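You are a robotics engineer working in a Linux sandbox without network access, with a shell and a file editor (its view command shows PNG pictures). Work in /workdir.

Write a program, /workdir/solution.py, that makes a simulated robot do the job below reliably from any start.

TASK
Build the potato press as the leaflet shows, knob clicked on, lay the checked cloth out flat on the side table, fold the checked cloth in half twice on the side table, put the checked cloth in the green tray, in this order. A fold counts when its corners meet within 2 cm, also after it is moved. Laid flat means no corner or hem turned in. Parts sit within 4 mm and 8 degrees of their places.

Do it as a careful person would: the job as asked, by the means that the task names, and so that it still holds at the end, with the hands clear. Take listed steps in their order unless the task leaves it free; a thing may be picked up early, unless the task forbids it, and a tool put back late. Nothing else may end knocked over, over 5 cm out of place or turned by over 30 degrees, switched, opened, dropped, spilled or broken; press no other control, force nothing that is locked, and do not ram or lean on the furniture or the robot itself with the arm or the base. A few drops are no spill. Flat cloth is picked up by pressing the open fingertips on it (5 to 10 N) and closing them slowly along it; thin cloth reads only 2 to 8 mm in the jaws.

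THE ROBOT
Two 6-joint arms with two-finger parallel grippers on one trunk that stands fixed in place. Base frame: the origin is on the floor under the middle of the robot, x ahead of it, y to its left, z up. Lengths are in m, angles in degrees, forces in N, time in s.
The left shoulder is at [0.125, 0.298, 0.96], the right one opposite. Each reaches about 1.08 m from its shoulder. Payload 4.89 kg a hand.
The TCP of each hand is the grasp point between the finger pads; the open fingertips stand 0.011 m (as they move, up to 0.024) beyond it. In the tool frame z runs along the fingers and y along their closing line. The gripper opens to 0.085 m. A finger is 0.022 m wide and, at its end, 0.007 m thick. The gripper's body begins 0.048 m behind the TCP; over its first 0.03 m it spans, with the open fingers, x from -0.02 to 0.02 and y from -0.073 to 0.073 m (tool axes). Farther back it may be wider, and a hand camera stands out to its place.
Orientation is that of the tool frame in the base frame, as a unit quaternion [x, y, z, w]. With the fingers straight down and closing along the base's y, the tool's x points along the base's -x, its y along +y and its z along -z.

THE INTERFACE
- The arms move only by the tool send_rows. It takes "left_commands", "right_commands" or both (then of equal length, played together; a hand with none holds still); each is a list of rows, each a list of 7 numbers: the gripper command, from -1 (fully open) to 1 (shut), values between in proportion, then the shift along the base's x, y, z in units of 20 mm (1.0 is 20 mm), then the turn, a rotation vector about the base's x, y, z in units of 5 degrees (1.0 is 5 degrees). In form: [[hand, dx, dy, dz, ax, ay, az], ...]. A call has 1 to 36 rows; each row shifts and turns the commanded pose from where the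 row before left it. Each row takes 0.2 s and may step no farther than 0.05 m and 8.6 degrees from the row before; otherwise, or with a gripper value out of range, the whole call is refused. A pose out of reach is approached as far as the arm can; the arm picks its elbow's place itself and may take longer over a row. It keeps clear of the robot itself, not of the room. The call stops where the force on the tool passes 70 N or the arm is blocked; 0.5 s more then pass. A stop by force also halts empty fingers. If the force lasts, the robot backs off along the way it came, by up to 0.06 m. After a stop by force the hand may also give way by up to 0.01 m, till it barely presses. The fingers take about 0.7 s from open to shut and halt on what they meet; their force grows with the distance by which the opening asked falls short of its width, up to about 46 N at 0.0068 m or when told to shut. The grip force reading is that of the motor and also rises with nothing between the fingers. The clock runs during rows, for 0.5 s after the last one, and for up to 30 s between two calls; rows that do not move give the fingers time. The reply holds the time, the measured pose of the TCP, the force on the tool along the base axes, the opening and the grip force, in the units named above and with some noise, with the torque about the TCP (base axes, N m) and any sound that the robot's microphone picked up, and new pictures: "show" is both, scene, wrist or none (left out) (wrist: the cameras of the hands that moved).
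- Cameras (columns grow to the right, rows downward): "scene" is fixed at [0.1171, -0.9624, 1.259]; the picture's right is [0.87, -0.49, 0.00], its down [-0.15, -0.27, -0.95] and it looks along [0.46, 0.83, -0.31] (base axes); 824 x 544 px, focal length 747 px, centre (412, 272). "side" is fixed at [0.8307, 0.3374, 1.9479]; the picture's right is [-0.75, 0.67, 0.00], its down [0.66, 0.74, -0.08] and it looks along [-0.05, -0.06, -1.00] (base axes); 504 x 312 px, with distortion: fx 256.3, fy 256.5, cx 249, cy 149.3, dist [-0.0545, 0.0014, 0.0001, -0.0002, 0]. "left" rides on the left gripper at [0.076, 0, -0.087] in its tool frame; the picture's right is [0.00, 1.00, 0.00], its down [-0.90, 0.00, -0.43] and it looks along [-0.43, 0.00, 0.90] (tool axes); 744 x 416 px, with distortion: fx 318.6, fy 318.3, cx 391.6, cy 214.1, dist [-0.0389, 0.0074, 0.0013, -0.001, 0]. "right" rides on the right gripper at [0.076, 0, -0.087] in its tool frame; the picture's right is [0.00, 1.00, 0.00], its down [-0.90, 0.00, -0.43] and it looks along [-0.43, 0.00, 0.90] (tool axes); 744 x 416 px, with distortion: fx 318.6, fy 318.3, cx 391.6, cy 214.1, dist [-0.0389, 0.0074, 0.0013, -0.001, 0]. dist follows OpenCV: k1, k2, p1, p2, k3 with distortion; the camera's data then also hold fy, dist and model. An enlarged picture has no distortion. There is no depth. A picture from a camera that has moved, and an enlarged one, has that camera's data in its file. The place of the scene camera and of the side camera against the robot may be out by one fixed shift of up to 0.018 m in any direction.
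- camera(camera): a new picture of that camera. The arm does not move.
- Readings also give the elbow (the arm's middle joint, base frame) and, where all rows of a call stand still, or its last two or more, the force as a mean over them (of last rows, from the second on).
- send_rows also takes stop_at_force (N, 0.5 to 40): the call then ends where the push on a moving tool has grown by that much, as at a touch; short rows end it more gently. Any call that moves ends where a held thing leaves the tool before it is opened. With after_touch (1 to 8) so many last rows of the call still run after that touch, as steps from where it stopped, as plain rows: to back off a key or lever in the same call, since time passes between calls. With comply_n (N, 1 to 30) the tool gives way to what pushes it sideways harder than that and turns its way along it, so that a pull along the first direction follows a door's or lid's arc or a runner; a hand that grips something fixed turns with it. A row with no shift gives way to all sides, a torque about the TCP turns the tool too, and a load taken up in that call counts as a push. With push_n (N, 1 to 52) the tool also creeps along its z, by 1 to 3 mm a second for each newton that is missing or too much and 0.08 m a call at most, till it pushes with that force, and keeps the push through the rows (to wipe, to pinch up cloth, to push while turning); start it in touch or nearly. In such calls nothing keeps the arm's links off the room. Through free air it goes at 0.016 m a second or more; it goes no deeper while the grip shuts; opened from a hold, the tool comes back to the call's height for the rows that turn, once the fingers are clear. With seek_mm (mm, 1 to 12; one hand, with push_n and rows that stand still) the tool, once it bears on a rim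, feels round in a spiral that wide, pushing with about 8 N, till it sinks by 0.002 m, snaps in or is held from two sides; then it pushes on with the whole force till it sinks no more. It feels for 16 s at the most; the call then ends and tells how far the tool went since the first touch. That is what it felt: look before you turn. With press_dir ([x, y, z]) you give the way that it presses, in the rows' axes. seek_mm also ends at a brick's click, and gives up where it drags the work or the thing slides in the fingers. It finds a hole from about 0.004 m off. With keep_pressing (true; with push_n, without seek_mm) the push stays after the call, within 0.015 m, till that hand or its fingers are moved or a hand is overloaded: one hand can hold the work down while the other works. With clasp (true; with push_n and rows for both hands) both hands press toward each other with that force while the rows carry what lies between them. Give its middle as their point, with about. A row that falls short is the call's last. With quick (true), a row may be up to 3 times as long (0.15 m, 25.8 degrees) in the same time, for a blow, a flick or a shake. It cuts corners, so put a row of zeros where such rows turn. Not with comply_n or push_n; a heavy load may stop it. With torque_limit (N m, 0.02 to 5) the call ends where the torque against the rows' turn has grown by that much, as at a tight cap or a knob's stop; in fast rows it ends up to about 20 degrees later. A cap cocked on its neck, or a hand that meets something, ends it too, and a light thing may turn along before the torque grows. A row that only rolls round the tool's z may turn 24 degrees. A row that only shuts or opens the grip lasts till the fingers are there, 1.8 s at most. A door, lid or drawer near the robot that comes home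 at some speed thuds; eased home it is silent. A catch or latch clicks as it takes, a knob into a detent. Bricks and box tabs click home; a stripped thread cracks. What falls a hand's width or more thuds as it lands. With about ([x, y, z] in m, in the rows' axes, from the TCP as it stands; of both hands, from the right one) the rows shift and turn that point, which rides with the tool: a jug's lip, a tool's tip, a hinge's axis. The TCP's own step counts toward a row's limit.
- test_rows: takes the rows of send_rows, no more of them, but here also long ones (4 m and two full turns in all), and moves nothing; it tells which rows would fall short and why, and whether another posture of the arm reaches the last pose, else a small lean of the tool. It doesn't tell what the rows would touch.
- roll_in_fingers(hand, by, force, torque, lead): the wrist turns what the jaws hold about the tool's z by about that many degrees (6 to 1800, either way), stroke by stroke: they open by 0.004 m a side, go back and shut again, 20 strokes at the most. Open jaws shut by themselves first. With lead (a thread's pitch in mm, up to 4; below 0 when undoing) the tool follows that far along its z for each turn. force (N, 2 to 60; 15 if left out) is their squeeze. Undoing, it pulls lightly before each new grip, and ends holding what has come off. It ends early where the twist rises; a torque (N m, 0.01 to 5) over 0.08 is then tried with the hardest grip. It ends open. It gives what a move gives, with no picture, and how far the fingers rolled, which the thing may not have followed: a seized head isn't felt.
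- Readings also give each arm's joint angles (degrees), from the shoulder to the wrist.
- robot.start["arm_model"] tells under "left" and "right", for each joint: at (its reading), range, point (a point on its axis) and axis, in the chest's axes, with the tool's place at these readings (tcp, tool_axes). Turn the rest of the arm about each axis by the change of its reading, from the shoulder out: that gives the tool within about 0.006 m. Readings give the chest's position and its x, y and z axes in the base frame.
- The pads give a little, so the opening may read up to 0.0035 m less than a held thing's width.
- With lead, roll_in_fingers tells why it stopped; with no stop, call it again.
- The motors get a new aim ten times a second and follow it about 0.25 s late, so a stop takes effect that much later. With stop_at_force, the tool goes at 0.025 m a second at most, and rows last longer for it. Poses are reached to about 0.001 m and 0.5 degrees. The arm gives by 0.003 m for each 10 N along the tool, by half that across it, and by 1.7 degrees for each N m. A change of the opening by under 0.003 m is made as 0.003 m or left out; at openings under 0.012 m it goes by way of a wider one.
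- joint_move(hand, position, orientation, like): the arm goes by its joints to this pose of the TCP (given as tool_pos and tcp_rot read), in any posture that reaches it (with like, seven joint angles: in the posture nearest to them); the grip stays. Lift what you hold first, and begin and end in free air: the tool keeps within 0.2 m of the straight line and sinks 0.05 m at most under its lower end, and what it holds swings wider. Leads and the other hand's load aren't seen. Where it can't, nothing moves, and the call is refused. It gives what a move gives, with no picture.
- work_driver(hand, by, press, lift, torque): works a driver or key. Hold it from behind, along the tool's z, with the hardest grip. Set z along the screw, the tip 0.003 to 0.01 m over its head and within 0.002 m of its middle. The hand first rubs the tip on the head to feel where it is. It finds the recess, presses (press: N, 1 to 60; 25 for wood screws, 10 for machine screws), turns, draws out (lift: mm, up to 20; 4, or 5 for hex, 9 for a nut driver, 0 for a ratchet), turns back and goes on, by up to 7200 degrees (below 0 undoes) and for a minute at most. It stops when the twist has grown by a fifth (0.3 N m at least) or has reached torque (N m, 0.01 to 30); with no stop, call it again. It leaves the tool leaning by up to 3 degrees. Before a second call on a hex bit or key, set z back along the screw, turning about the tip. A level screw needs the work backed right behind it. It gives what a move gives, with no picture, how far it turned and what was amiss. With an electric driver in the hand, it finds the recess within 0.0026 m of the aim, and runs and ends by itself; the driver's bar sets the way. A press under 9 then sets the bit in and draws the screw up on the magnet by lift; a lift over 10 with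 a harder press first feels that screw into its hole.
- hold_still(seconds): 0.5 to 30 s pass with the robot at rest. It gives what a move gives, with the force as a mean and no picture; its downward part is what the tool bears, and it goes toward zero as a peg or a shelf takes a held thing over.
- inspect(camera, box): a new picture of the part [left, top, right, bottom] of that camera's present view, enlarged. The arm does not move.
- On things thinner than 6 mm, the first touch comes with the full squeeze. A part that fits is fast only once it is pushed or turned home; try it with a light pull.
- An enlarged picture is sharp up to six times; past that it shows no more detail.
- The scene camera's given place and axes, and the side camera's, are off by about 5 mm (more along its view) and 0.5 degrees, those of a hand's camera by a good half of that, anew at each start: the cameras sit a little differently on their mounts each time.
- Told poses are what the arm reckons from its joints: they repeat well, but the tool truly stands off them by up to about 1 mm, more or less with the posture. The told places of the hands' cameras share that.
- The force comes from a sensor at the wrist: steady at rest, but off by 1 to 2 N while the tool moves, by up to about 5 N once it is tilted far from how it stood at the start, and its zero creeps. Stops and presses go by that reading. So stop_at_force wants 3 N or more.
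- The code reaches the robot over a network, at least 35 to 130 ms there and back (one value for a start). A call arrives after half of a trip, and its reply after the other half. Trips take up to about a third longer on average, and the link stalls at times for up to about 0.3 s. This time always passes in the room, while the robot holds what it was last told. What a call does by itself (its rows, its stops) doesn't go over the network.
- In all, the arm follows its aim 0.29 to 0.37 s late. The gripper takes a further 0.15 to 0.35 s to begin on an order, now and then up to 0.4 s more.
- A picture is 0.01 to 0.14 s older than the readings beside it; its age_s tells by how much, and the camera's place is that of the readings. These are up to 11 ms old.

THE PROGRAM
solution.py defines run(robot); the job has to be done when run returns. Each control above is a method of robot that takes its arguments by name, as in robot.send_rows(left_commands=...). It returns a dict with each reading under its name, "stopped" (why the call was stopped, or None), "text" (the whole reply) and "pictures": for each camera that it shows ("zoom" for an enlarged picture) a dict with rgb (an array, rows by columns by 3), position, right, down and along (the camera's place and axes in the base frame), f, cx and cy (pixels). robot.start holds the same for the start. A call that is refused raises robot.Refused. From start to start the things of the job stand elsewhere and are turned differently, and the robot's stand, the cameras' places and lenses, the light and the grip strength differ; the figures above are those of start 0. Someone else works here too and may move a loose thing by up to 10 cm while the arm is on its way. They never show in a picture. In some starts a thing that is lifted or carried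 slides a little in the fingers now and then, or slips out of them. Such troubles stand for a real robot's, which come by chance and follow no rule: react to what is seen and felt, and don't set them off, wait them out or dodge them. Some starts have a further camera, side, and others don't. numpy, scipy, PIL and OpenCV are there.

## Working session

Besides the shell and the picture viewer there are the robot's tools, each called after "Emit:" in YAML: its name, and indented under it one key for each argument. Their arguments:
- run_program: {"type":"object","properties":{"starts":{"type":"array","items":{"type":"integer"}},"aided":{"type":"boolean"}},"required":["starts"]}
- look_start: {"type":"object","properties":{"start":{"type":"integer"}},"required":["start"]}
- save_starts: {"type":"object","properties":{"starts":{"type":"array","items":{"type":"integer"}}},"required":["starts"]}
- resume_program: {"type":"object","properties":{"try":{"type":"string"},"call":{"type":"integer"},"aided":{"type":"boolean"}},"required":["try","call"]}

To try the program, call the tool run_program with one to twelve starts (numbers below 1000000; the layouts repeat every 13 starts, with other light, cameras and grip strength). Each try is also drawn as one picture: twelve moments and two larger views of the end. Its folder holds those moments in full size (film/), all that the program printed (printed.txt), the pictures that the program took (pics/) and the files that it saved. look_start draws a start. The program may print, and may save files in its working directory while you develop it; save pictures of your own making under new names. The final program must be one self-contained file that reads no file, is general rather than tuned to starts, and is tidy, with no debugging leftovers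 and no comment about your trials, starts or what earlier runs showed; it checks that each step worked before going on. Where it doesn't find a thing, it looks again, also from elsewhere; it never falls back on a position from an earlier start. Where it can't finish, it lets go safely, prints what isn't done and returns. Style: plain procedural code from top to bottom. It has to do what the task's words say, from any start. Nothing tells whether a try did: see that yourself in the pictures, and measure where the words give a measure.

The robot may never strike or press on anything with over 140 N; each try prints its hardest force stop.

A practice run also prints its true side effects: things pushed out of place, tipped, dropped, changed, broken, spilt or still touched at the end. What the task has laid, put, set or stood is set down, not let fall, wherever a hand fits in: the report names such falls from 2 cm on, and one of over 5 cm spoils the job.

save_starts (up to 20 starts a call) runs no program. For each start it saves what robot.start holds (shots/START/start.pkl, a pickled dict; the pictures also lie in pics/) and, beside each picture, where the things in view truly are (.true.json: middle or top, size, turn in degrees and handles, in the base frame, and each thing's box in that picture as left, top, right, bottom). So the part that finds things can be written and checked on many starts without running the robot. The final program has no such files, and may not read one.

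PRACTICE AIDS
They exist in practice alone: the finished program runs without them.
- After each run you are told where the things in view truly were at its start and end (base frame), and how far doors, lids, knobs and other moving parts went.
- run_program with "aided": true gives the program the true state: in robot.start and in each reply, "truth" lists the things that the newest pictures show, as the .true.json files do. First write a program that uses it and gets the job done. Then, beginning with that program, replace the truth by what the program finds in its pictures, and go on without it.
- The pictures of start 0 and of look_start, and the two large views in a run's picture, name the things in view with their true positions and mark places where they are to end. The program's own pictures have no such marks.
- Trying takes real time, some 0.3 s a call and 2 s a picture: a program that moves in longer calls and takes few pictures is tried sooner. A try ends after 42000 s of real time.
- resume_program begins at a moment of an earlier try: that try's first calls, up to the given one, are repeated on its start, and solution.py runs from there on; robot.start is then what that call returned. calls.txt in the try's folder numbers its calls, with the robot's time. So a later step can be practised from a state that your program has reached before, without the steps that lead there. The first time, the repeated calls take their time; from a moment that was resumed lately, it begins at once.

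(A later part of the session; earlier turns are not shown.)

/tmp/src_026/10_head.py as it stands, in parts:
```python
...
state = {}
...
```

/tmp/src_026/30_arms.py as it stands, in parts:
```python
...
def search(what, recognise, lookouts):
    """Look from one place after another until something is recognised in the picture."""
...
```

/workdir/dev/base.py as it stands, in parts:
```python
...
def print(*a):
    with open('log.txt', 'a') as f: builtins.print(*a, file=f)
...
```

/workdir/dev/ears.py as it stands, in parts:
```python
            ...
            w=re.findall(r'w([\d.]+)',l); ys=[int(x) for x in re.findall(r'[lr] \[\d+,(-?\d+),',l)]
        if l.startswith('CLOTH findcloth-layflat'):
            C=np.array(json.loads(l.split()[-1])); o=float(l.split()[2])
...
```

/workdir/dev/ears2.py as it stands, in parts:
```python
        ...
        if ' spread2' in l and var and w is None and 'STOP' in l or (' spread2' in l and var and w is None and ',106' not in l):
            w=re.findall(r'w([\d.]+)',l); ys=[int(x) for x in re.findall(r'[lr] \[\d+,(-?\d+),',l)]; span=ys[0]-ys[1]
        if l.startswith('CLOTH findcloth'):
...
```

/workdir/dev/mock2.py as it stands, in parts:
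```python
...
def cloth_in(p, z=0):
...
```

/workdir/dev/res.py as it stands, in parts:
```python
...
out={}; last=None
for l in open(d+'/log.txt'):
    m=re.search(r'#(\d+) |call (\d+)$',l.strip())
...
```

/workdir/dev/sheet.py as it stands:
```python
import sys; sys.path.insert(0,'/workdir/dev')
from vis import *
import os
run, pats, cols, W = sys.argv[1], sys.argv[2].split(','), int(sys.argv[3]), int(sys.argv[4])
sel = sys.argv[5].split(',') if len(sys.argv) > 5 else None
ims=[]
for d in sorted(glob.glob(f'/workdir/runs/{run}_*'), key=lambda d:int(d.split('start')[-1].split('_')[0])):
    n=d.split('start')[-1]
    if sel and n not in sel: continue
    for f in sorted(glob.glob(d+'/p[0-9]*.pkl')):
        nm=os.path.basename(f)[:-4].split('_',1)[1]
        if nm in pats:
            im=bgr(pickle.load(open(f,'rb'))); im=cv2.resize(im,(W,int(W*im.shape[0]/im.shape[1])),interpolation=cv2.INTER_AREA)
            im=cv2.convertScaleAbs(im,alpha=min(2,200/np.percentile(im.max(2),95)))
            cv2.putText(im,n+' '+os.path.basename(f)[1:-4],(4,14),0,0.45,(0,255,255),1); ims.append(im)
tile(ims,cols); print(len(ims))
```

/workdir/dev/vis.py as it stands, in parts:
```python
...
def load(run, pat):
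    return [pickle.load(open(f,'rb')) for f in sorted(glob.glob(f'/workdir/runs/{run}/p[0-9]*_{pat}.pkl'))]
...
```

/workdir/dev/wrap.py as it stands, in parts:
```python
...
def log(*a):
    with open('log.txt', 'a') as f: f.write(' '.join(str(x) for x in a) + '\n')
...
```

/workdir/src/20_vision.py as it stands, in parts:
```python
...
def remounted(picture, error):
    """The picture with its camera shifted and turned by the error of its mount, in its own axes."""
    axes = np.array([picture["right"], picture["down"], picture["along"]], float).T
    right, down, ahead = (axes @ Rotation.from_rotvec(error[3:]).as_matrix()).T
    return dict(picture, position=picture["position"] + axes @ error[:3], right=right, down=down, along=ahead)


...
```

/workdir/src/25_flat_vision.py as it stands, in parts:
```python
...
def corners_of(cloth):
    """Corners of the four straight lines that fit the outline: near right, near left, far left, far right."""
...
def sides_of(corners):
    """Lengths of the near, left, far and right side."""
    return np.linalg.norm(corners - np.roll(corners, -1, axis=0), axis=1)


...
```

Emit:
run_program:
  starts: [118,119,120,121,122,123,124,125,126,127,128,129]
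  aided: true

```text
start 118: the program ran to its end; ended at 441 s after 259 calls; force stops 0; side effects: wring cloth on the floor; picture: runs/028_start118/film.png
truly, at the start (base frame, m): press beaker middle [0.868, 0.509, 0.777], turned 35.0 degrees; press sieve middle [0.884, 0.684, 0.775], turned -173.0 degrees; press plunger middle [0.764, 0.662, 0.789], turned 48.0 degrees; guide lid middle [0.738, 0.516, 0.751], turned -85.0 degrees; press knob middle [0.851, 0.386, 0.755], turned 57.0 degrees; checked cloth middle [0.905, 0.207, 0.76], its own corners [[0.807, 0.223, 0.75], [0.872, 0.164, 0.741], [0.994, 0.139, 0.741], [0.984, 0.364, 0.747]], 32% lying open; cloth tray top [0.868, -0.178, 0.744], turned -65.0 degrees
truly, at the end (base frame, m): press beaker middle [0.861, 0.547, 0.777], turned 36.0 degrees; press sieve middle [0.86, 0.546, 0.805], turned 152.0 degrees; press plunger middle [0.862, 0.545, 0.822], turned 13.0 degrees; guide lid middle [0.861, 0.545, 0.845], turned -121.0 degrees; press knob middle [0.862, 0.545, 0.873], turned -67.0 degrees; checked cloth middle [0.584, 0.159, 0.009], its own corners [[0.67, -0.005, 0.011], [0.481, 0.128, 0.025], [0.597, 0.349, 0.016], [0.676, 0.237, 0.007]], 39% lying open; side table top [0.895, 0.2, 0.74], turned -90.0 degrees; cloth tray top [0.868, -0.178, 0.744], turned -65.0 degrees; green tray middle [0.868, -0.178, 0.752], turned -65.0 degrees
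truly, parts that move: door lever turns from 0 (shut) to 40 (open) degrees: -0 at the start, -0 to -0 on the way, -0 at the end
Not done: lay the cloth flat, fold it twice, put it in the tray (the cloth is not to be seen)

start 119: the program ran to its end; ended at 304 s after 183 calls; force stops 0; side effects: none; picture: runs/028_start119/film.png
truly, at the start (base frame, m): press beaker middle [0.781, 0.367, 0.777], turned -83.0 degrees; press sieve middle [0.876, 0.505, 0.775], turned -29.0 degrees; press plunger middle [0.739, 0.72, 0.789], turned -128.0 degrees; guide lid middle [0.718, 0.555, 0.751], turned -119.0 degrees; press knob middle [0.642, 0.39, 0.755], turned -62.0 degrees; checked cloth middle [0.922, 0.186, 0.76], its own corners [[0.837, 0.208, 0.761], [0.894, 0.136, 0.741], [1.01, 0.121, 0.741], [0.974, 0.35, 0.741]], 29% lying open; side table top [0.895, 0.2, 0.74], turned -90.0 degrees; cloth tray top [0.865, -0.165, 0.744], turned -71.0 degrees; door lever middle [0.489, 0.972, 1.021], turned to -0.0 degrees (shut 0.0, open 40.0)
truly, at the end (base frame, m): press beaker middle [0.782, 0.557, 0.777], turned -82.0 degrees; press sieve middle [0.782, 0.555, 0.805], turned -68.0 degrees; press plunger middle [0.783, 0.556, 0.822], turned -114.0 degrees; guide lid middle [0.783, 0.555, 0.845], turned -145.0 degrees; press knob middle [0.783, 0.556, 0.873], turned -96.0 degrees; checked cloth middle [0.789, 0.14, 0.742], its own corners [[0.606, 0.177, 0.743], [0.933, 0.247, 0.743], [0.945, 0.25, 0.741], [0.614, 0.185, 0.741]], 52% lying open; side table top [0.895, 0.2, 0.74], turned -90.0 degrees; cloth tray top [0.865, -0.165, 0.744], turned -71.0 degrees; green tray middle [0.865, -0.165, 0.752], turned -71.0 degrees
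truly, parts that move: door lever turns from 0 (shut) to 40 (open) degrees: -0 at the start, -0 to -0 on the way, -0 at the end
Not done: fold it twice, put it in the tray (the cloth's hem is not where it should be)

start 120: the program ran to its end; ended at 405 s after 232 calls; force stops 0; side effects: none; picture: runs/028_start120/film.png
truly, at the start (base frame, m): press beaker middle [0.817, 0.53, 0.777], turned 169.0 degrees; press sieve middle [0.876, 0.699, 0.775], turned 37.0 degrees; press plunger middle [0.726, 0.694, 0.789], turned 96.0 degrees; guide lid middle [0.646, 0.539, 0.751], turned -51.0 degrees; press knob middle [0.812, 0.414, 0.755], turned -63.0 degrees; checked cloth middle [0.887, 0.206, 0.762], its own corners [[0.796, 0.22, 0.749], [0.854, 0.148, 0.741], [0.96, 0.128, 0.741], [0.965, 0.355, 0.762]], 29% lying open; side table top [0.895, 0.2, 0.74], turned -90.0 degrees; cloth tray top [0.848, -0.153, 0.744], turned -117.0 degrees; green tray middle [0.848, -0.153, 0.752], turned -117.0 degrees
truly, at the end (base frame, m): press beaker middle [0.808, 0.574, 0.777], turned 169.0 degrees; press sieve middle [0.808, 0.573, 0.805], turned 2.0 degrees; press plunger middle [0.809, 0.572, 0.822], turned 63.0 degrees; guide lid middle [0.808, 0.572, 0.845], turned -85.0 degrees; press knob middle [0.809, 0.572, 0.873], turned 158.0 degrees; checked cloth middle [0.85, -0.161, 0.748], its own corners [[0.83, -0.053, 0.748], [0.822, -0.054, 0.748], [0.827, -0.05, 0.745], [0.829, -0.054, 0.752]], 27% lying open; side table top [0.895, 0.2, 0.74], turned -90.0 degrees; cloth tray top [0.845, -0.152, 0.744], turned -117.0 degrees; green tray middle [0.845, -0.152, 0.752], turned -117.0 degrees
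truly, parts that move: door lever turns from 0 (shut) to 40 (open) degrees: -0 at the start, -0 to -0 on the way, -0 at the end
Done: build the press, lay the cloth flat, fold it twice, put it in the tray

start 121: the program ran to its end; ended at 468 s after 270 calls; force stops 0; side effects: wring cloth on the floor; picture: runs/028_start121/film.png
truly, at the start (base frame, m): press beaker middle [0.765, 0.409, 0.777], turned 36.0 degrees; press sieve middle [0.895, 0.638, 0.775], turned -49.0 degrees; press plunger middle [0.773, 0.607, 0.789], turned 89.0 degrees; guide lid middle [0.663, 0.624, 0.751], turned -162.0 degrees; press knob middle [0.652, 0.451, 0.755], turned 24.0 degrees; checked cloth middle [0.819, 0.182, 0.76], its own corners [[0.744, 0.226, 0.741], [0.78, 0.135, 0.741], [0.916, 0.113, 0.741], [0.9, 0.333, 0.741]], 31% lying open; side table top [0.895, 0.2, 0.74], turned -90.0 degrees; cloth tray top [0.889, -0.061, 0.744], turned -97.0 degrees; door lever middle [0.489, 0.972, 1.021], turned to -0.0 degrees (shut 0.0, open 40.0)
truly, at the end (base frame, m): press beaker middle [0.783, 0.639, 0.777], turned 33.0 degrees; press sieve middle [0.783, 0.638, 0.805], turned -117.0 degrees; press plunger middle [0.784, 0.638, 0.822], turned 66.0 degrees; guide lid middle [0.783, 0.637, 0.845], turned 161.0 degrees; press knob middle [0.784, 0.638, 0.873], turned -15.0 degrees; checked cloth middle [0.59, 0.284, 0.013], its own corners [[0.652, 0.182, 0.001], [0.478, 0.209, 0.001], [0.565, 0.47, 0.001], [0.656, 0.39, 0.017]], 28% lying open; side table top [0.895, 0.2, 0.74], turned -90.0 degrees; cloth tray top [0.889, -0.061, 0.744], turned -97.0 degrees
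truly, parts that move: door lever turns from 0 (shut) to 40 (open) degrees: -0 at the start, -0 to -0 on the way, -0 at the end
Not done: lay the cloth flat, fold it twice, put it in the tray (the cloth is not to be seen)

start 122: the program ran to its end; ended at 391 s after 232 calls; force stops 0; side effects: none; picture: runs/028_start122/film.png
truly, at the start (base frame, m): press beaker middle [0.765, 0.416, 0.777], turned -2.0 degrees; press sieve middle [0.872, 0.634, 0.775], turned -108.0 degrees; press plunger middle [0.683, 0.685, 0.789], turned -19.0 degrees; guide lid middle [0.737, 0.556, 0.751], turned -87.0 degrees; press knob middle [0.665, 0.354, 0.755], turned -13.0 degrees; checked cloth middle [0.857, 0.148, 0.759], its own corners [[0.764, 0.157, 0.75], [0.812, 0.087, 0.741], [0.938, 0.07, 0.741], [0.903, 0.309, 0.741]], 28% lying open; side table top [0.895, 0.2, 0.74], turned -90.0 degrees; cloth tray top [0.894, -0.114, 0.744], turned -99.0 degrees
truly, at the end (base frame, m): press beaker middle [0.784, 0.594, 0.777], turned -5.0 degrees; press sieve middle [0.783, 0.593, 0.805], turned -147.0 degrees; press plunger middle [0.784, 0.594, 0.822], turned -57.0 degrees; guide lid middle [0.784, 0.593, 0.845], turned -126.0 degrees; press knob middle [0.784, 0.594, 0.873], turned -96.0 degrees; checked cloth middle [0.898, -0.106, 0.747], its own corners [[0.826, -0.023, 0.75], [0.824, -0.02, 0.748], [0.824, -0.018, 0.745], [0.833, -0.021, 0.752]], 27% lying open; side table top [0.895, 0.2, 0.74], turned -90.0 degrees; cloth tray top [0.894, -0.114, 0.744], turned -99.0 degrees
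truly, parts that move: door lever turns from 0 (shut) to 40 (open) degrees: -0 at the start, -0 to -0 on the way, -0 at the end
Done: build the press, lay the cloth flat, fold it twice, put it in the tray

start 123: the program ran to its end; ended at 550 s after 321 calls; force stops 0; side effects: none; picture: runs/028_start123/film.png
truly, at the start (base frame, m): press beaker middle [0.797, 0.457, 0.777], turned -80.0 degrees; press sieve middle [0.877, 0.641, 0.775], turned -85.0 degrees; press plunger middle [0.697, 0.701, 0.789], turned 137.0 degrees; guide lid middle [0.657, 0.551, 0.751], turned -46.0 degrees; press knob middle [0.67, 0.332, 0.755], turned -8.0 degrees; checked cloth middle [0.827, 0.215, 0.76], its own corners [[0.733, 0.242, 0.746], [0.798, 0.165, 0.741], [0.935, 0.163, 0.741], [0.826, 0.347, 0.741]], 27% lying open; side table top [0.895, 0.25, 0.74], turned -90.0 degrees; cloth tray top [0.792, -0.116, 0.744], turned -65.0 degrees; green tray middle [0.792, -0.116, 0.752], turned -65.0 degrees
truly, at the end (base frame, m): press beaker middle [0.781, 0.608, 0.777], turned -84.0 degrees; press sieve middle [0.782, 0.607, 0.805], turned -123.0 degrees; press plunger middle [0.784, 0.607, 0.822], turned 104.0 degrees; guide lid middle [0.783, 0.607, 0.845], turned -85.0 degrees; press knob middle [0.784, 0.607, 0.873], turned -47.0 degrees; checked cloth middle [0.789, -0.107, 0.748], its own corners [[0.677, -0.083, 0.747], [0.682, -0.075, 0.745], [0.682, -0.075, 0.754], [0.686, -0.077, 0.751]], 27% lying open; side table top [0.895, 0.25, 0.74], turned -90.0 degrees; cloth tray top [0.792, -0.116, 0.744], turned -65.0 degrees; green tray middle [0.792, -0.116, 0.752], turned -65.0 degrees
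truly, parts that move: door lever turns from 0 (shut) to 40 (open) degrees: -0 at the start, -0 to -0 on the way, -0 at the end
Done: build the press, lay the cloth flat, fold it twice, put it in the tray

start 124: the program ran to its end; ended at 527 s after 305 calls; force stops 0; side effects: none; picture: runs/028_start124/film.png
truly, at the start (base frame, m): press beaker middle [0.867, 0.447, 0.777], turned -80.0 degrees; press sieve middle [0.904, 0.587, 0.775], turned -84.0 degrees; press plunger middle [0.79, 0.657, 0.789], turned -11.0 degrees; guide lid middle [0.74, 0.393, 0.751], turned 11.0 degrees; press knob middle [0.657, 0.511, 0.755], turned 64.0 degrees; checked cloth middle [0.847, 0.15, 0.765], its own corners [[0.778, 0.184, 0.741], [0.834, 0.091, 0.741], [0.926, 0.085, 0.741], [0.846, 0.266, 0.764]], 18% lying open; side table top [0.895, 0.2, 0.74], turned -90.0 degrees; cloth tray top [0.826, -0.07, 0.744], turned -104.0 degrees; door lever middle [0.489, 0.972, 1.021], turned to -0.0 degrees (shut 0.0, open 40.0); green tray middle [0.826, -0.07, 0.752], turned -104.0 degrees
truly, at the end (base frame, m): press beaker middle [0.832, 0.643, 0.777], turned -81.0 degrees; press sieve middle [0.833, 0.642, 0.805], turned -89.0 degrees; press plunger middle [0.833, 0.64, 0.822], turned -46.0 degrees; guide lid middle [0.833, 0.64, 0.845], turned -68.0 degrees; press knob middle [0.833, 0.64, 0.873], turned 29.0 degrees; checked cloth middle [0.835, -0.068, 0.749], its own corners [[0.765, 0.024, 0.747], [0.783, 0.03, 0.745], [0.776, 0.028, 0.753], [0.781, 0.025, 0.748]], 27% lying open; side table top [0.895, 0.2, 0.74], turned -90.0 degrees; cloth tray top [0.824, -0.068, 0.744], turned -103.0 degrees; green tray middle [0.824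, -0.068, 0.752], turned -103.0 degrees
truly, parts that move: door lever turns from 0 (shut) to 40 (open) degrees: -0 at the start, -0 to -0 on the way, -0 at the end
Done: build the press, lay the cloth flat, fold it twice, put it in the tray

start 125: the program ran to its end; ended at 343 s after 200 calls; force stops 0; side effects: none; picture: runs/028_start125/film.png
truly, at the start (base frame, m): press beaker middle [0.9, 0.45, 0.777], turned -45.0 degrees; press sieve middle [0.899, 0.63, 0.775], turned -164.0 degrees; press plunger middle [0.696, 0.642, 0.789], turned 173.0 degrees; guide lid middle [0.69, 0.422, 0.751], turned 70.0 degrees; press knob middle [0.789, 0.468, 0.755], turned 10.0 degrees; checked cloth middle [0.862, 0.168, 0.761], its own corners [[0.777, 0.213, 0.752], [0.827, 0.123, 0.741], [0.923, 0.07, 0.741], [0.964, 0.298, 0.741]], 30% lying open; side table top [0.895, 0.2, 0.74], turned -90.0 degrees; cloth tray top [0.858, -0.165, 0.744], turned -116.0 degrees; door lever middle [0.489, 0.972, 1.021], turned to -0.0 degrees (shut 0.0, open 40.0)
truly, at the end (base frame, m): press beaker middle [0.881, 0.564, 0.777], turned -48.0 degrees; press sieve middle [0.881, 0.562, 0.805], turned 157.0 degrees; press plunger middle [0.882, 0.561, 0.822], turned 134.0 degrees; guide lid middle [0.881, 0.561, 0.845], turned -30.0 degrees; press knob middle [0.882, 0.561, 0.873], turned -44.0 degrees; checked cloth middle [0.784, 0.142, 0.742], its own corners [[0.928, 0.255, 0.745], [0.603, 0.174, 0.745], [0.6, 0.177, 0.741], [0.929, 0.256, 0.743]], 51% lying open; side table top [0.895, 0.2, 0.74], turned -90.0 degrees; cloth tray top [0.858, -0.165, 0.744], turned -116.0 degrees; green tray middle [0.858, -0.165, 0.752], turned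 -116.0 degrees
truly, parts that move: door lever turns from 0 (shut) to 40 (open) degrees: -0 at the start, -0 to -0 on the way, -0 at the end
Not done: fold it twice, put it in the tray (the cloth's hem is not where it should be)

start 126: the program ran to its end; ended at 588 s after 327 calls; force stops 0; side effects: none; picture: runs/028_start126/film.png
truly, at the start (base frame, m): press beaker middle [0.878, 0.494, 0.777], turned -58.0 degrees; press sieve middle [0.882, 0.663, 0.775], turned -1.0 degrees; press plunger middle [0.745, 0.585, 0.789], turned -90.0 degrees; guide lid middle [0.708, 0.346, 0.751], turned 179.0 degrees; press knob middle [0.666, 0.676, 0.755], turned -113.0 degrees; checked cloth middle [0.828, 0.141, 0.762], its own corners [[0.738, 0.175, 0.748], [0.795, 0.091, 0.741], [0.908, 0.054, 0.741], [0.908, 0.291, 0.741]], 31% lying open; side table top [0.895, 0.2, 0.74], turned -90.0 degrees; cloth tray top [0.839, -0.081, 0.744], turned -94.0 degrees; door middle [0.2, 0.972, 0.999], turned to 0.0 degrees (shut 0.0, open 100.0); door lever middle [0.489, 0.972, 1.021], turned to -0.0 degrees (shut 0.0, open 40.0); green tray middle [0.839, -0.081, 0.752], turned -94.0 degrees
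truly, at the end (base frame, m): press beaker middle [0.856, 0.617, 0.777], turned -58.0 degrees; press sieve middle [0.856, 0.616, 0.805], turned -35.0 degrees; press plunger middle [0.857, 0.615, 0.822], turned -170.0 degrees; guide lid middle [0.857, 0.615, 0.845], turned 145.0 degrees; press knob middle [0.857, 0.615, 0.873], turned -148.0 degrees; checked cloth middle [0.651, 0.239, 0.713], its own corners [[0.727, 0.407, 0.744], [0.728, 0.079, 0.743], [0.587, 0.076, 0.613], [0.571, 0.396, 0.613]], 53% lying open; side table top [0.895, 0.2, 0.74], turned -90.0 degrees; cloth tray top [0.839, -0.081, 0.744], turned -94.0 degrees
truly, parts that move: door turns from 0 (shut) to 100 (open) degrees: 0 at the start, 0 to 0 on the way, 0 at the end; door lever turns from 0 (shut) to 40 (open) degrees: -0 at the start, -0 to -0 on the way, -0 at the end
Not done: lay the cloth flat, fold it twice, put it in the tray (the cloth is not in the fingers as it should be)

start 127: the program ran to its end; ended at 556 s after 312 calls; force stops 0; side effects: none; picture: runs/028_start127/film.png
truly, at the start (base frame, m): press beaker middle [0.886, 0.443, 0.777], turned -88.0 degrees; press sieve middle [0.908, 0.598, 0.775], turned -135.0 degrees; press plunger middle [0.776, 0.543, 0.789], turned -99.0 degrees; guide lid middle [0.714, 0.41, 0.751], turned -15.0 degrees; press knob middle [0.66, 0.645, 0.755], turned -79.0 degrees; checked cloth middle [0.907, 0.173, 0.76], its own corners [[0.812, 0.186, 0.741], [0.896, 0.115, 0.741], [1.013, 0.124, 0.741], [0.911, 0.348, 0.741]], 35% lying open; side table top [0.895, 0.2, 0.74], turned -90.0 degrees; cloth tray top [0.891, -0.086, 0.744], turned -99.0 degrees
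truly, at the end (base frame, m): press beaker middle [0.854, 0.621, 0.777], turned -89.0 degrees; press sieve middle [0.854, 0.619, 0.805], turned 175.0 degrees; press plunger middle [0.856, 0.619, 0.822], turned -90.0 degrees; guide lid middle [0.855, 0.619, 0.845], turned -45.0 degrees; press knob middle [0.856, 0.619, 0.873], turned -115.0 degrees; checked cloth middle [0.781, 0.211, 0.742], its own corners [[0.929, 0.323, 0.746], [0.601, 0.246, 0.752], [0.6, 0.248, 0.741], [0.928, 0.324, 0.745]], 51% lying open; side table top [0.895, 0.2, 0.74], turned -90.0 degrees; cloth tray top [0.891, -0.086, 0.744], turned -99.0 degrees
Not done: fold it twice, put it in the tray (the cloth's hem is not where it should be)

start 128: the program ran to its end; ended at 220 s after 131 calls; force stops 0; side effects: press plunger on the floor; picture: runs/028_start128/film.png
truly, at the start (base frame, m): press beaker middle [0.678, 0.304, 0.777], turned 115.0 degrees; press sieve middle [0.896, 0.579, 0.775], turned 109.0 degrees; press plunger middle [0.685, 0.686, 0.789], turned -166.0 degrees; guide lid middle [0.745, 0.504, 0.751], turned -92.0 degrees; press knob middle [0.765, 0.403, 0.755], turned -91.0 degrees; checked cloth middle [0.868, 0.136, 0.762], its own corners [[0.776, 0.176, 0.741], [0.844, 0.078, 0.741], [0.947, 0.069, 0.741], [0.885, 0.293, 0.741]], 30% lying open; side table top [0.895, 0.2, 0.74], turned -90.0 degrees; cloth tray top [0.838, -0.102, 0.744], turned -120.0 degrees; green tray middle [0.838, -0.102, 0.752], turned -120.0 degrees
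truly, at the end (base frame, m): press beaker middle [0.678, 0.304, 0.777], turned 115.0 degrees; press sieve middle [0.677, 0.303, 0.805], turned 74.0 degrees; press plunger middle [0.596, 0.705, 0.021], turned 135.0 degrees; guide lid middle [0.745, 0.504, 0.751], turned -92.0 degrees; press knob middle [0.765, 0.403, 0.755], turned -91.0 degrees; checked cloth middle [0.868, 0.136, 0.762], its own corners [[0.776, 0.176, 0.741], [0.844, 0.078, 0.741], [0.947, 0.069, 0.741], [0.885, 0.293, 0.741]], 30% lying open; side table top [0.895, 0.2, 0.74], turned -90.0 degrees; cloth tray top [0.838, -0.102, 0.744], turned -120.0 degrees; green tray middle [0.838, -0.102, 0.752], turned -120.0 degrees
truly, parts that move: door lever turns from 0 (shut) to 40 (open) degrees: -0 at the start, -0 to -0 on the way, -0 at the end
Not done: build the press, lay the cloth flat, fold it twice, put it in the tray (the plunger is not to be seen)

start 129: the program ran to its end; ended at 563 s after 307 calls; force stops 0; side effects: none; picture: runs/028_start129/film.png
truly, at the start (base frame, m): press beaker middle [0.874, 0.477, 0.777], turned -55.0 degrees; press sieve middle [0.862, 0.625, 0.775], turned -125.0 degrees; press plunger middle [0.718, 0.646, 0.789], turned -44.0 degrees; guide lid middle [0.717, 0.504, 0.751], turned -90.0 degrees; press knob middle [0.673, 0.352, 0.755], turned 111.0 degrees; checked cloth middle [0.818, 0.135, 0.766], its own corners [[0.751, 0.177, 0.748], [0.785, 0.082, 0.741], [0.913, 0.059, 0.744], [0.792, 0.207, 0.78]], 19% lying open; side table top [0.895, 0.2, 0.74], turned -90.0 degrees; cloth tray top [0.925, -0.111, 0.744], turned -69.0 degrees
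truly, at the end (base frame, m): press beaker middle [0.852, 0.612, 0.777], turned -58.0 degrees; press sieve middle [0.852, 0.61, 0.805], turned -143.0 degrees; press plunger middle [0.853, 0.609, 0.822], turned -76.0 degrees; guide lid middle [0.853, 0.61, 0.845], turned -127.0 degrees; press knob middle [0.853, 0.609, 0.873], turned 73.0 degrees; checked cloth middle [0.921, -0.098, 0.748], its own corners [[0.81, -0.065, 0.752], [0.822, -0.06, 0.752], [0.818, -0.06, 0.754], [0.819, -0.056, 0.745]], 27% lying open; side table top [0.895, 0.2, 0.74], turned -90.0 degrees; cloth tray top [0.925, -0.111, 0.744], turned -69.0 degrees
truly, parts that move: door lever turns from 0 (shut) to 40 (open) degrees: -0 at the start, -0 to -0 on the way, -0 at the end
Done: build the press, lay the cloth flat, fold it twice, put it in the tray
```

```bash
cd /workdir; cat > dev/sum.py <<'EOF'
"""sum.py RUN [starts] : compact summary"""
import sys,glob,re,numpy as np
run=sys.argv[1]; sel=sys.argv[2].split(',') if len(sys.argv)>2 else None
for d in sorted(glob.glob(f'/workdir/runs/{run}_*'),key=lambda d:int(d.split('start')[-1].split('_')[0])):
    n=d.split('start')[-1]
    if sel and n not in sel: continue
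    out=[]
    for l in open(d+'/log.txt'):
        if l.startswith('CLOTH'):
            t=l.split(); c=np.array(eval(t[3])); tag=t[1].replace('findcloth-','').replace('Z','')
            if tag=='layflat': out.append('| L%s'%t[2]+(':'+','.join(map(str,c[:,2])) if float(t[2])>.9 else ''))
            elif tag in('foldonce',):
                o=np.argsort(c[:,0]); f=lambda a,b:(lambda v:'%d,%d,%d'%tuple(v))((c[a]-c[b])*(1 if c[a,2]>=c[b,2] else -1)); out.append('| %s[%s %s]'%(tag[:5],f(*o[:2]),f(*o[2:])))
            elif tag in ('foldagain','putintray'):
                D=np.linalg.norm(c[:,None]-c,axis=2).max()
                out.append('| %s=%d(%d,%d,%d)'%(tag,D,*np.ptp(c,axis=0)))
        elif re.search(r'set_fingers/(pinch|clamp)/\S+ 1 ',l) and l.startswith('  ') and 'pic' not in l:
            out.append(l.split()[2].split('/')[1][0]+'w'+','.join(re.findall(r' w([\d.]+)',l)))
        elif l.startswith('FAIL') and not re.match(r'FAIL (pinch|build|lay_flat)',l): out.append('<'+l.split()[1]+':'+l.split(']',1)[1].strip()[-24:][:24]+'>' if 'stopped' not in l else '<'+l.split()[1]+':'+l.split('):')[1][:22]+'>')
        elif l.startswith('VALUE'): out.append(l.split()[2])
        elif l.startswith('OK fetch'): out.append('fetch')
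        elif l.startswith('OK turn_round'): out.append('turn')
        elif l.startswith('OK draw_out'): out.append('draw')
        elif l.startswith('CRASH'): out.append('CRASH')
    print(n,' '.join(out))
EOF
python dev/sum.py 028
```

```text
118 | L0.32 pw2.0 pw11.6 | L0.77 cw1.5,2.4 | L0.91:1,1,3,10 turn | L0.7 cw0.0,0.0 <take_corners: fingers as it should be>
119 <take:the plunger has moved> | L0.29 pw2.0 pw1.6 | L0.99:1,1,1,19 pw2.3,2.3 | foldo[-5,7,2 -14,-4,18] cw2.3,2.7 <fold_again:s not where it should be>
120 | L0.29 pw1.5 pw3.0 | L0.84 cw1.9,1.9 | L1.0:4,4,4,1 pw2.7,2.3 | foldo[1,-1,5 1,7,4] cw2.3,2.3 [601,20] | foldagain=11(8,6,8) cw4.6,4.6 | putintray=8(8,4,7)
121 <take:the sieve has moved> | L0.31 pw2.4 pw6.0 | L0.65 cw1.6,2.4 | L0.91:7,1,2,1 turn | L0.62 <clamp:rm fell short of its aim> <take_corners:rm fell short of its aim> | L0.51 cw0.0,0.0 <take_corners: fingers as it should be>
122 | L0.28 pw2.4 pw2.0 | L0.86 cw2.0,2.0 | L1.0:1,8,4,2 pw2.4,2.4 | foldo[6,1,5 6,-3,4] cw2.8,2.8 [603,-22] | foldagain=12(10,3,7) cw4.3,4.3 | putintray=11(9,5,7)
123 <put_on:er is not in the fingers> | L0.27 pw2.0 draw | L0.33 pw2.4 pw1.6 | L0.65 cw2.4,2.4 | L0.76 turn | L0.58 cw4.8,2.7 | L0.78 cw2.0,2.0 | L0.99:1,5,2,1 pw2.4,2.4 | foldo[-4,4,4 -5,6,4] cw2.4,2.7 [602,-11] | foldagain=10(10,4,7) cw4.4,4.4 | putintray=11(9,8,9)
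124 | L0.18 pw0.4 pw0.0 pw3.2 draw | L0.26 pw1.3 pw2.4 <spread: fingers as it should be> | L0.39 pw0.0 pw2.8 draw | L0.46 cw2.8,1.5 | L0.76 cw2.0,1.5 | L1.0:5,1,1,1 pw2.4,2.4 | foldo[-8,4,2 -8,8,2] cw2.8,2.8 [604,-11] | foldagain=15(14,8,8) cw4.1,4.1 | putintray=19(18,6,8)
125 | L0.3 pw2.3 pw1.7 | L0.98:4,1,1,2 cw1.7,2.1 | L1.0:1,4,2,1 pw2.3,2.1 | foldo[3,2,1 3,4,3] cw2.3,2.7 <fold_again:s not where it should be>
126 | L0.31 pw2.4 pw0.0 pw2.7 | L0.73 cw1.9,2.7 | L0.86 turn | L0.56 cw1.6,3.2 | L0.38 pw2.4 pw1.6 | L0.6 cw3.5,2.4 | L0.76 turn | L0.58 cw0.0,0.0 <take_corners: fingers as it should be> | L0.62 cw0.0,0.0 <take_corners: fingers as it should be> | L0.59 cw0.0,0.0 <take_corners: fingers as it should be>
127 | L0.35 pw2.4 pw1.2 | L0.71 cw2.0,2.4 | L0.84 turn | L0.57 cw2.4,2.8 | L0.42 pw1.6 pw1.2 | L0.69 cw2.0,2.8 | L0.98:5,1,18,18 cw3.2,2.4 | L0.99:1,7,11,1 pw2.4,2.4 | foldo[-5,-2,0 1,-5,12] cw3.6,2.4 <fold_again:s not where it should be>
128 <aim_at_press: the held thing left t> <put_on: the held thing left t>
129 | L0.19 pw2.4 draw | L0.22 pw2.9 pw0.0 pw3.2 | L0.27 pw2.4 pw0.0 pw3.2 | L0.82 cw1.9,1.6 | L1.0:2,6,6,9 cw1.9,1.6 | L1.0:5,1,1,5 pw2.4,2.4 | foldo[-5,2,1 -8,1,5] cw2.4,2.4 [606,-16] | foldagain=12(12,4,9) cw4.5,4.0 | putintray=14(12,9,9)
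```

```bash
cd /workdir; python dev/sheet.py 028 findcloth-layflatZ 6 230 118,121,123,126,127
```

```text
34
```

View /workdir/m.png

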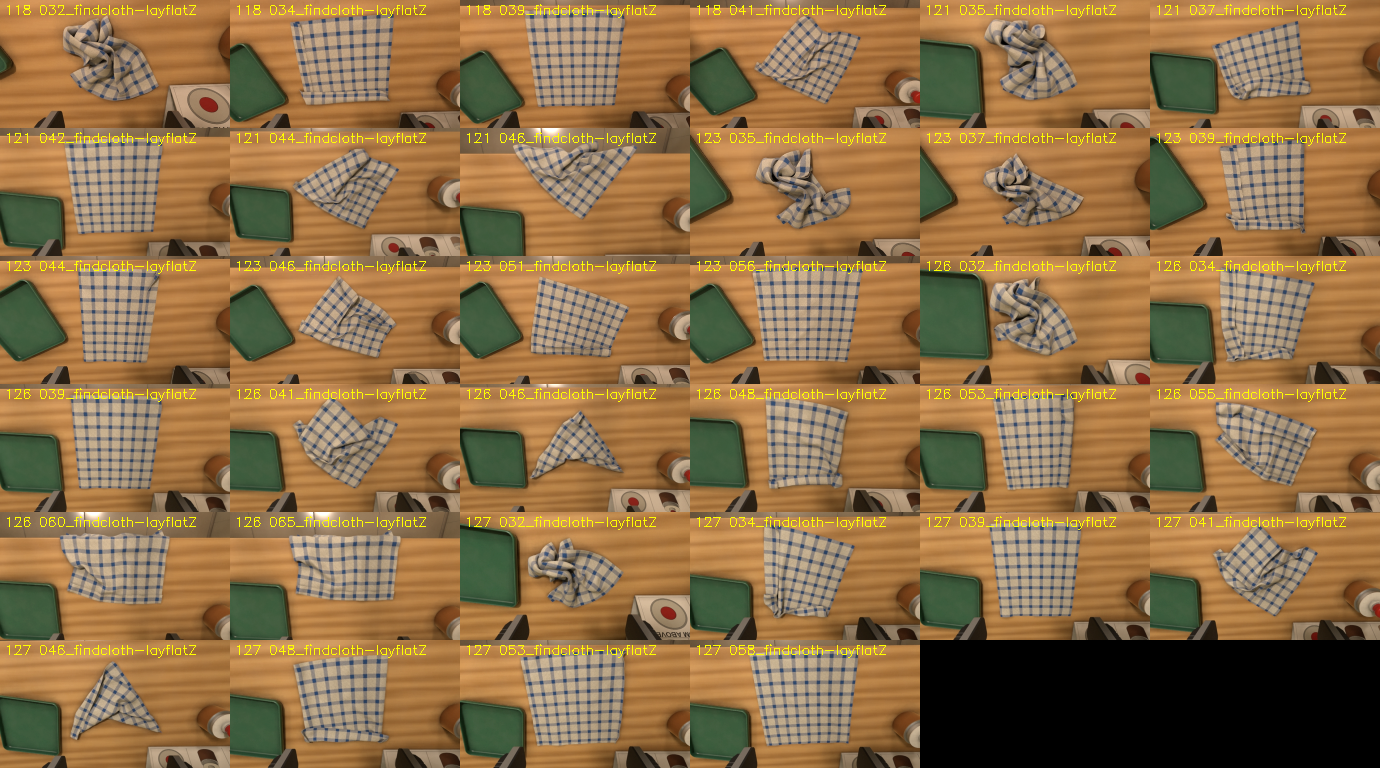

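```bash
cd /workdir; cat > /tmp/t.py <<'EOF'
import sys,pickle,glob
src=''.join(open(f).read() for f in sorted(glob.glob('/workdir/src/*.py')))
exec(src)
for d in sorted(glob.glob('/workdir/runs/01[789]_start*')+glob.glob('/workdir/runs/028_start*')):
    out=[]
    for f in sorted(glob.glob(d+'/p*_findcloth-layflatZ.pkl')):
        p=pickle.load(open(f,'rb')); state['edge']=p.get('edge') or 0.594
        t=[t for t in p['truth'] or [] if t['name']=='checked cloth']
        if not t: continue
        if t[0]['lies_open']<0.55: out=[]; continue
        c=cloth_in(remounted(p,p['mount'])); K=corners_of(c); S=sides_of(K); C=np.array(t[0]['own_corners'])
        desc=[]
        for k,nm in zip(K,('nr','nl','fl','fr')):
            i=np.argmin(np.linalg.norm(C[:,:2]-k,axis=1)); v=(C[i,:2]-k)*1000
            if np.linalg.norm(v)>14: desc.append('%s(%d,%d,z%d)'%(nm,*v,(C[i,2]-.74)*1000))
        out.append('%.2f %dx%d %s'%(t[0]['lies_open'],S[0]*1000,S[1]*1000,' '.join(desc)))
        if len(out)==2: break
    if out and min(int(o.split()[1].split('x')[0]) for o in out)<320: print(d[14:17],d.split('start')[1],' || '.join(out))
EOF
python /tmp/t.py; python dev/sheet.py 028 foldagain-run,foldagain 4 340; ls runs/028_start119/*.pkl | tail -6; grep -E "CLOTH (clamp1|findcloth-foldonce)" runs/028_start1{19,25,27,20,22}/log.txt | tail -22 | cut -c14-140
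```

```text
017 82 0.58 205x201 nr(63,66,z4) nl(-42,-10,z1) fl(-26,1,z1) fr(-80,50,z4) || 0.57 219x227 nr(59,79,z4) nl(-31,-6,z1) fl(-50,-9,z1) fr(-67,39,z4)
017 84 0.72 294x341 nr(12,9,z5) nl(9,-15,z1) fl(-75,21,z31) fr(10,-36,z17) || 0.77 346x315 nr(11,85,z1) nl(3,-39,z1) fl(-18,47,z3) fr(33,-36,z4)
017 87 0.64 256x289 nr(3,71,z4) fl(-43,-20,z2) fr(-117,32,z9) || 0.64 256x290 nr(4,71,z4) fl(-44,-19,z2) fr(-117,32,z9)
018 102 0.75 291x267 nl(6,-30,z1) fl(-38,2,z15) fr(-43,0,z3) || 1.00 337x335 
018 95 0.67 335x314 nr(2,33,z3) nl(3,-41,z1) fl(-3,-31,z9) fr(-52,-42,z3) || 0.86 285x339 nl(7,-44,z13) fl(0,-49,z4)
019 108 0.55 263x329 nr(-32,75,z5) nl(40,11,z1) fl(-41,-10,z1) fr(-93,-27,z17) || 0.55 263x329 nr(-32,75,z5) nl(39,11,z1) fl(-41,-10,z1) fr(-93,-28,z17)
019 111 0.64 299x248 nr(14,29,z7) fl(-83,4,z3) fr(-14,-13,z4) || 0.62 287x246 nr(6,15,z3) fl(-90,2,z3) fr(-22,-9,z4)
019 113 0.66 265x328 nr(3,72,z3) fl(-77,-17,z2) fr(-95,36,z6) || 0.71 372x248 nl(6,-55,z20) fl(-93,45,z2) fr(-66,12,z5)
028 118 0.77 299x285 nr(7,29,z7) fl(-28,-2,z8) fr(-64,-11,z4) || 0.91 301x338 nr(0,35,z1) fr(-3,34,z1)
028 121 0.65 337x272 nr(-7,78,z7) fl(-48,0,z1) fr(-50,-31,z2) || 0.91 301x339 nr(2,34,z7) fr(-1,36,z1)
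028 123 0.65 240x299 nr(8,46,z4) nl(7,-33,z3) fr(-70,-13,z3) || 0.76 250x337 nr(3,51,z1) nl(12,-7,z27) fl(0,-31,z3) fr(2,49,z1)
028 124 0.76 263x313 nr(20,6,z1) nl(9,18,z1) fl(12,-35,z5) || 1.00 334x337 
028 126 0.73 309x287 nr(13,53,z3) fl(-37,10,z2) fr(-24,75,z31) || 0.86 284x336 nr(4,50,z1) fr(0,51,z1)
028 127 0.71 307x290 nr(23,38,z13) fl(-45,6,z2) fr(-89,48,z24) || 0.84 283x337 nr(4,47,z1) fr(0,42,z1)
8
runs/028_start119/p038_findcloth-foldonce.pkl
runs/028_start119/p039_findcloth-foldonceZ.pkl
runs/028_start119/p040_clamp0l.pkl
runs/028_start119/p041_clampAl.pkl
runs/028_start119/p042_clamp1l.pkl
runs/028_start119/p043_foldagain.pkl
t119/log.txt:CLOTH findcloth-foldonceZ 0.5 [[948,179,4],[613,183,1],[608,190,3],[934,175,22]]
t119/log.txt:CLOTH clamp1 0.49 [[913,180,4],[582,183,10],[577,190,14],[898,175,22]]
t125/log.txt:CLOTH clamp1 0.96 [[907,15,4],[579,18,12],[580,348,12],[852,290,2]]
t125/log.txt:CLOTH findcloth-foldonceZ 0.52 [[614,199,1],[944,191,1],[947,195,4],[617,201,2]]
t125/log.txt:CLOTH clamp1 0.51 [[583,200,10],[914,180,1],[917,185,4],[584,202,10]]
t127/log.txt:CLOTH clamp1 0.75 [[795,163,15],[587,148,22],[576,392,15],[807,363,2]]
t127/log.txt:CLOTH clamp1 0.46 [[566,103,20],[780,312,1],[576,416,14],[596,220,-91]]
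t127/log.txt:CLOTH clamp1 0.69 [[580,147,11],[778,96,31],[834,386,37],[578,371,12]]
t127/log.txt:CLOTH clamp1 0.98 [[908,89,5],[576,87,14],[575,408,16],[892,405,20]]
t127/log.txt:CLOTH findcloth-foldonceZ 0.52 [[612,261,1],[950,252,1],[951,247,13],[617,263,1]]
t127/log.txt:CLOTH clamp1 0.5 [[581,261,10],[915,251,1],[916,246,13],[584,264,9]]
t120/log.txt:CLOTH clamp1 0.83 [[795,28,17],[576,32,14],[577,359,13],[807,349,8]]
t120/log.txt:CLOTH findcloth-foldonceZ 0.53 [[608,205,1],[945,199,1],[946,206,5],[609,204,6]]
t120/log.txt:CLOTH clamp1 0.52 [[580,206,11],[913,195,1],[913,202,5],[579,204,12]]
t120/log.txt:CLOTH clamp1 0.26 [[590,223,5],[585,216,6],[590,224,3],[587,221,7]]
t122/log.txt:CLOTH clamp1 0.87 [[842,56,11],[577,61,14],[576,390,16],[797,373,2]]
t122/log.txt:CLOTH findcloth-foldonceZ 0.52 [[612,236,1],[948,226,1],[954,223,5],[618,237,6]]
t122/log.txt:CLOTH clamp1 0.51 [[582,237,11],[913,223,1],[919,221,5],[583,237,11]]
t122/log.txt:CLOTH clamp1 0.26 [[573,206,17],[571,207,17],[572,209,16],[577,209,16]]
```

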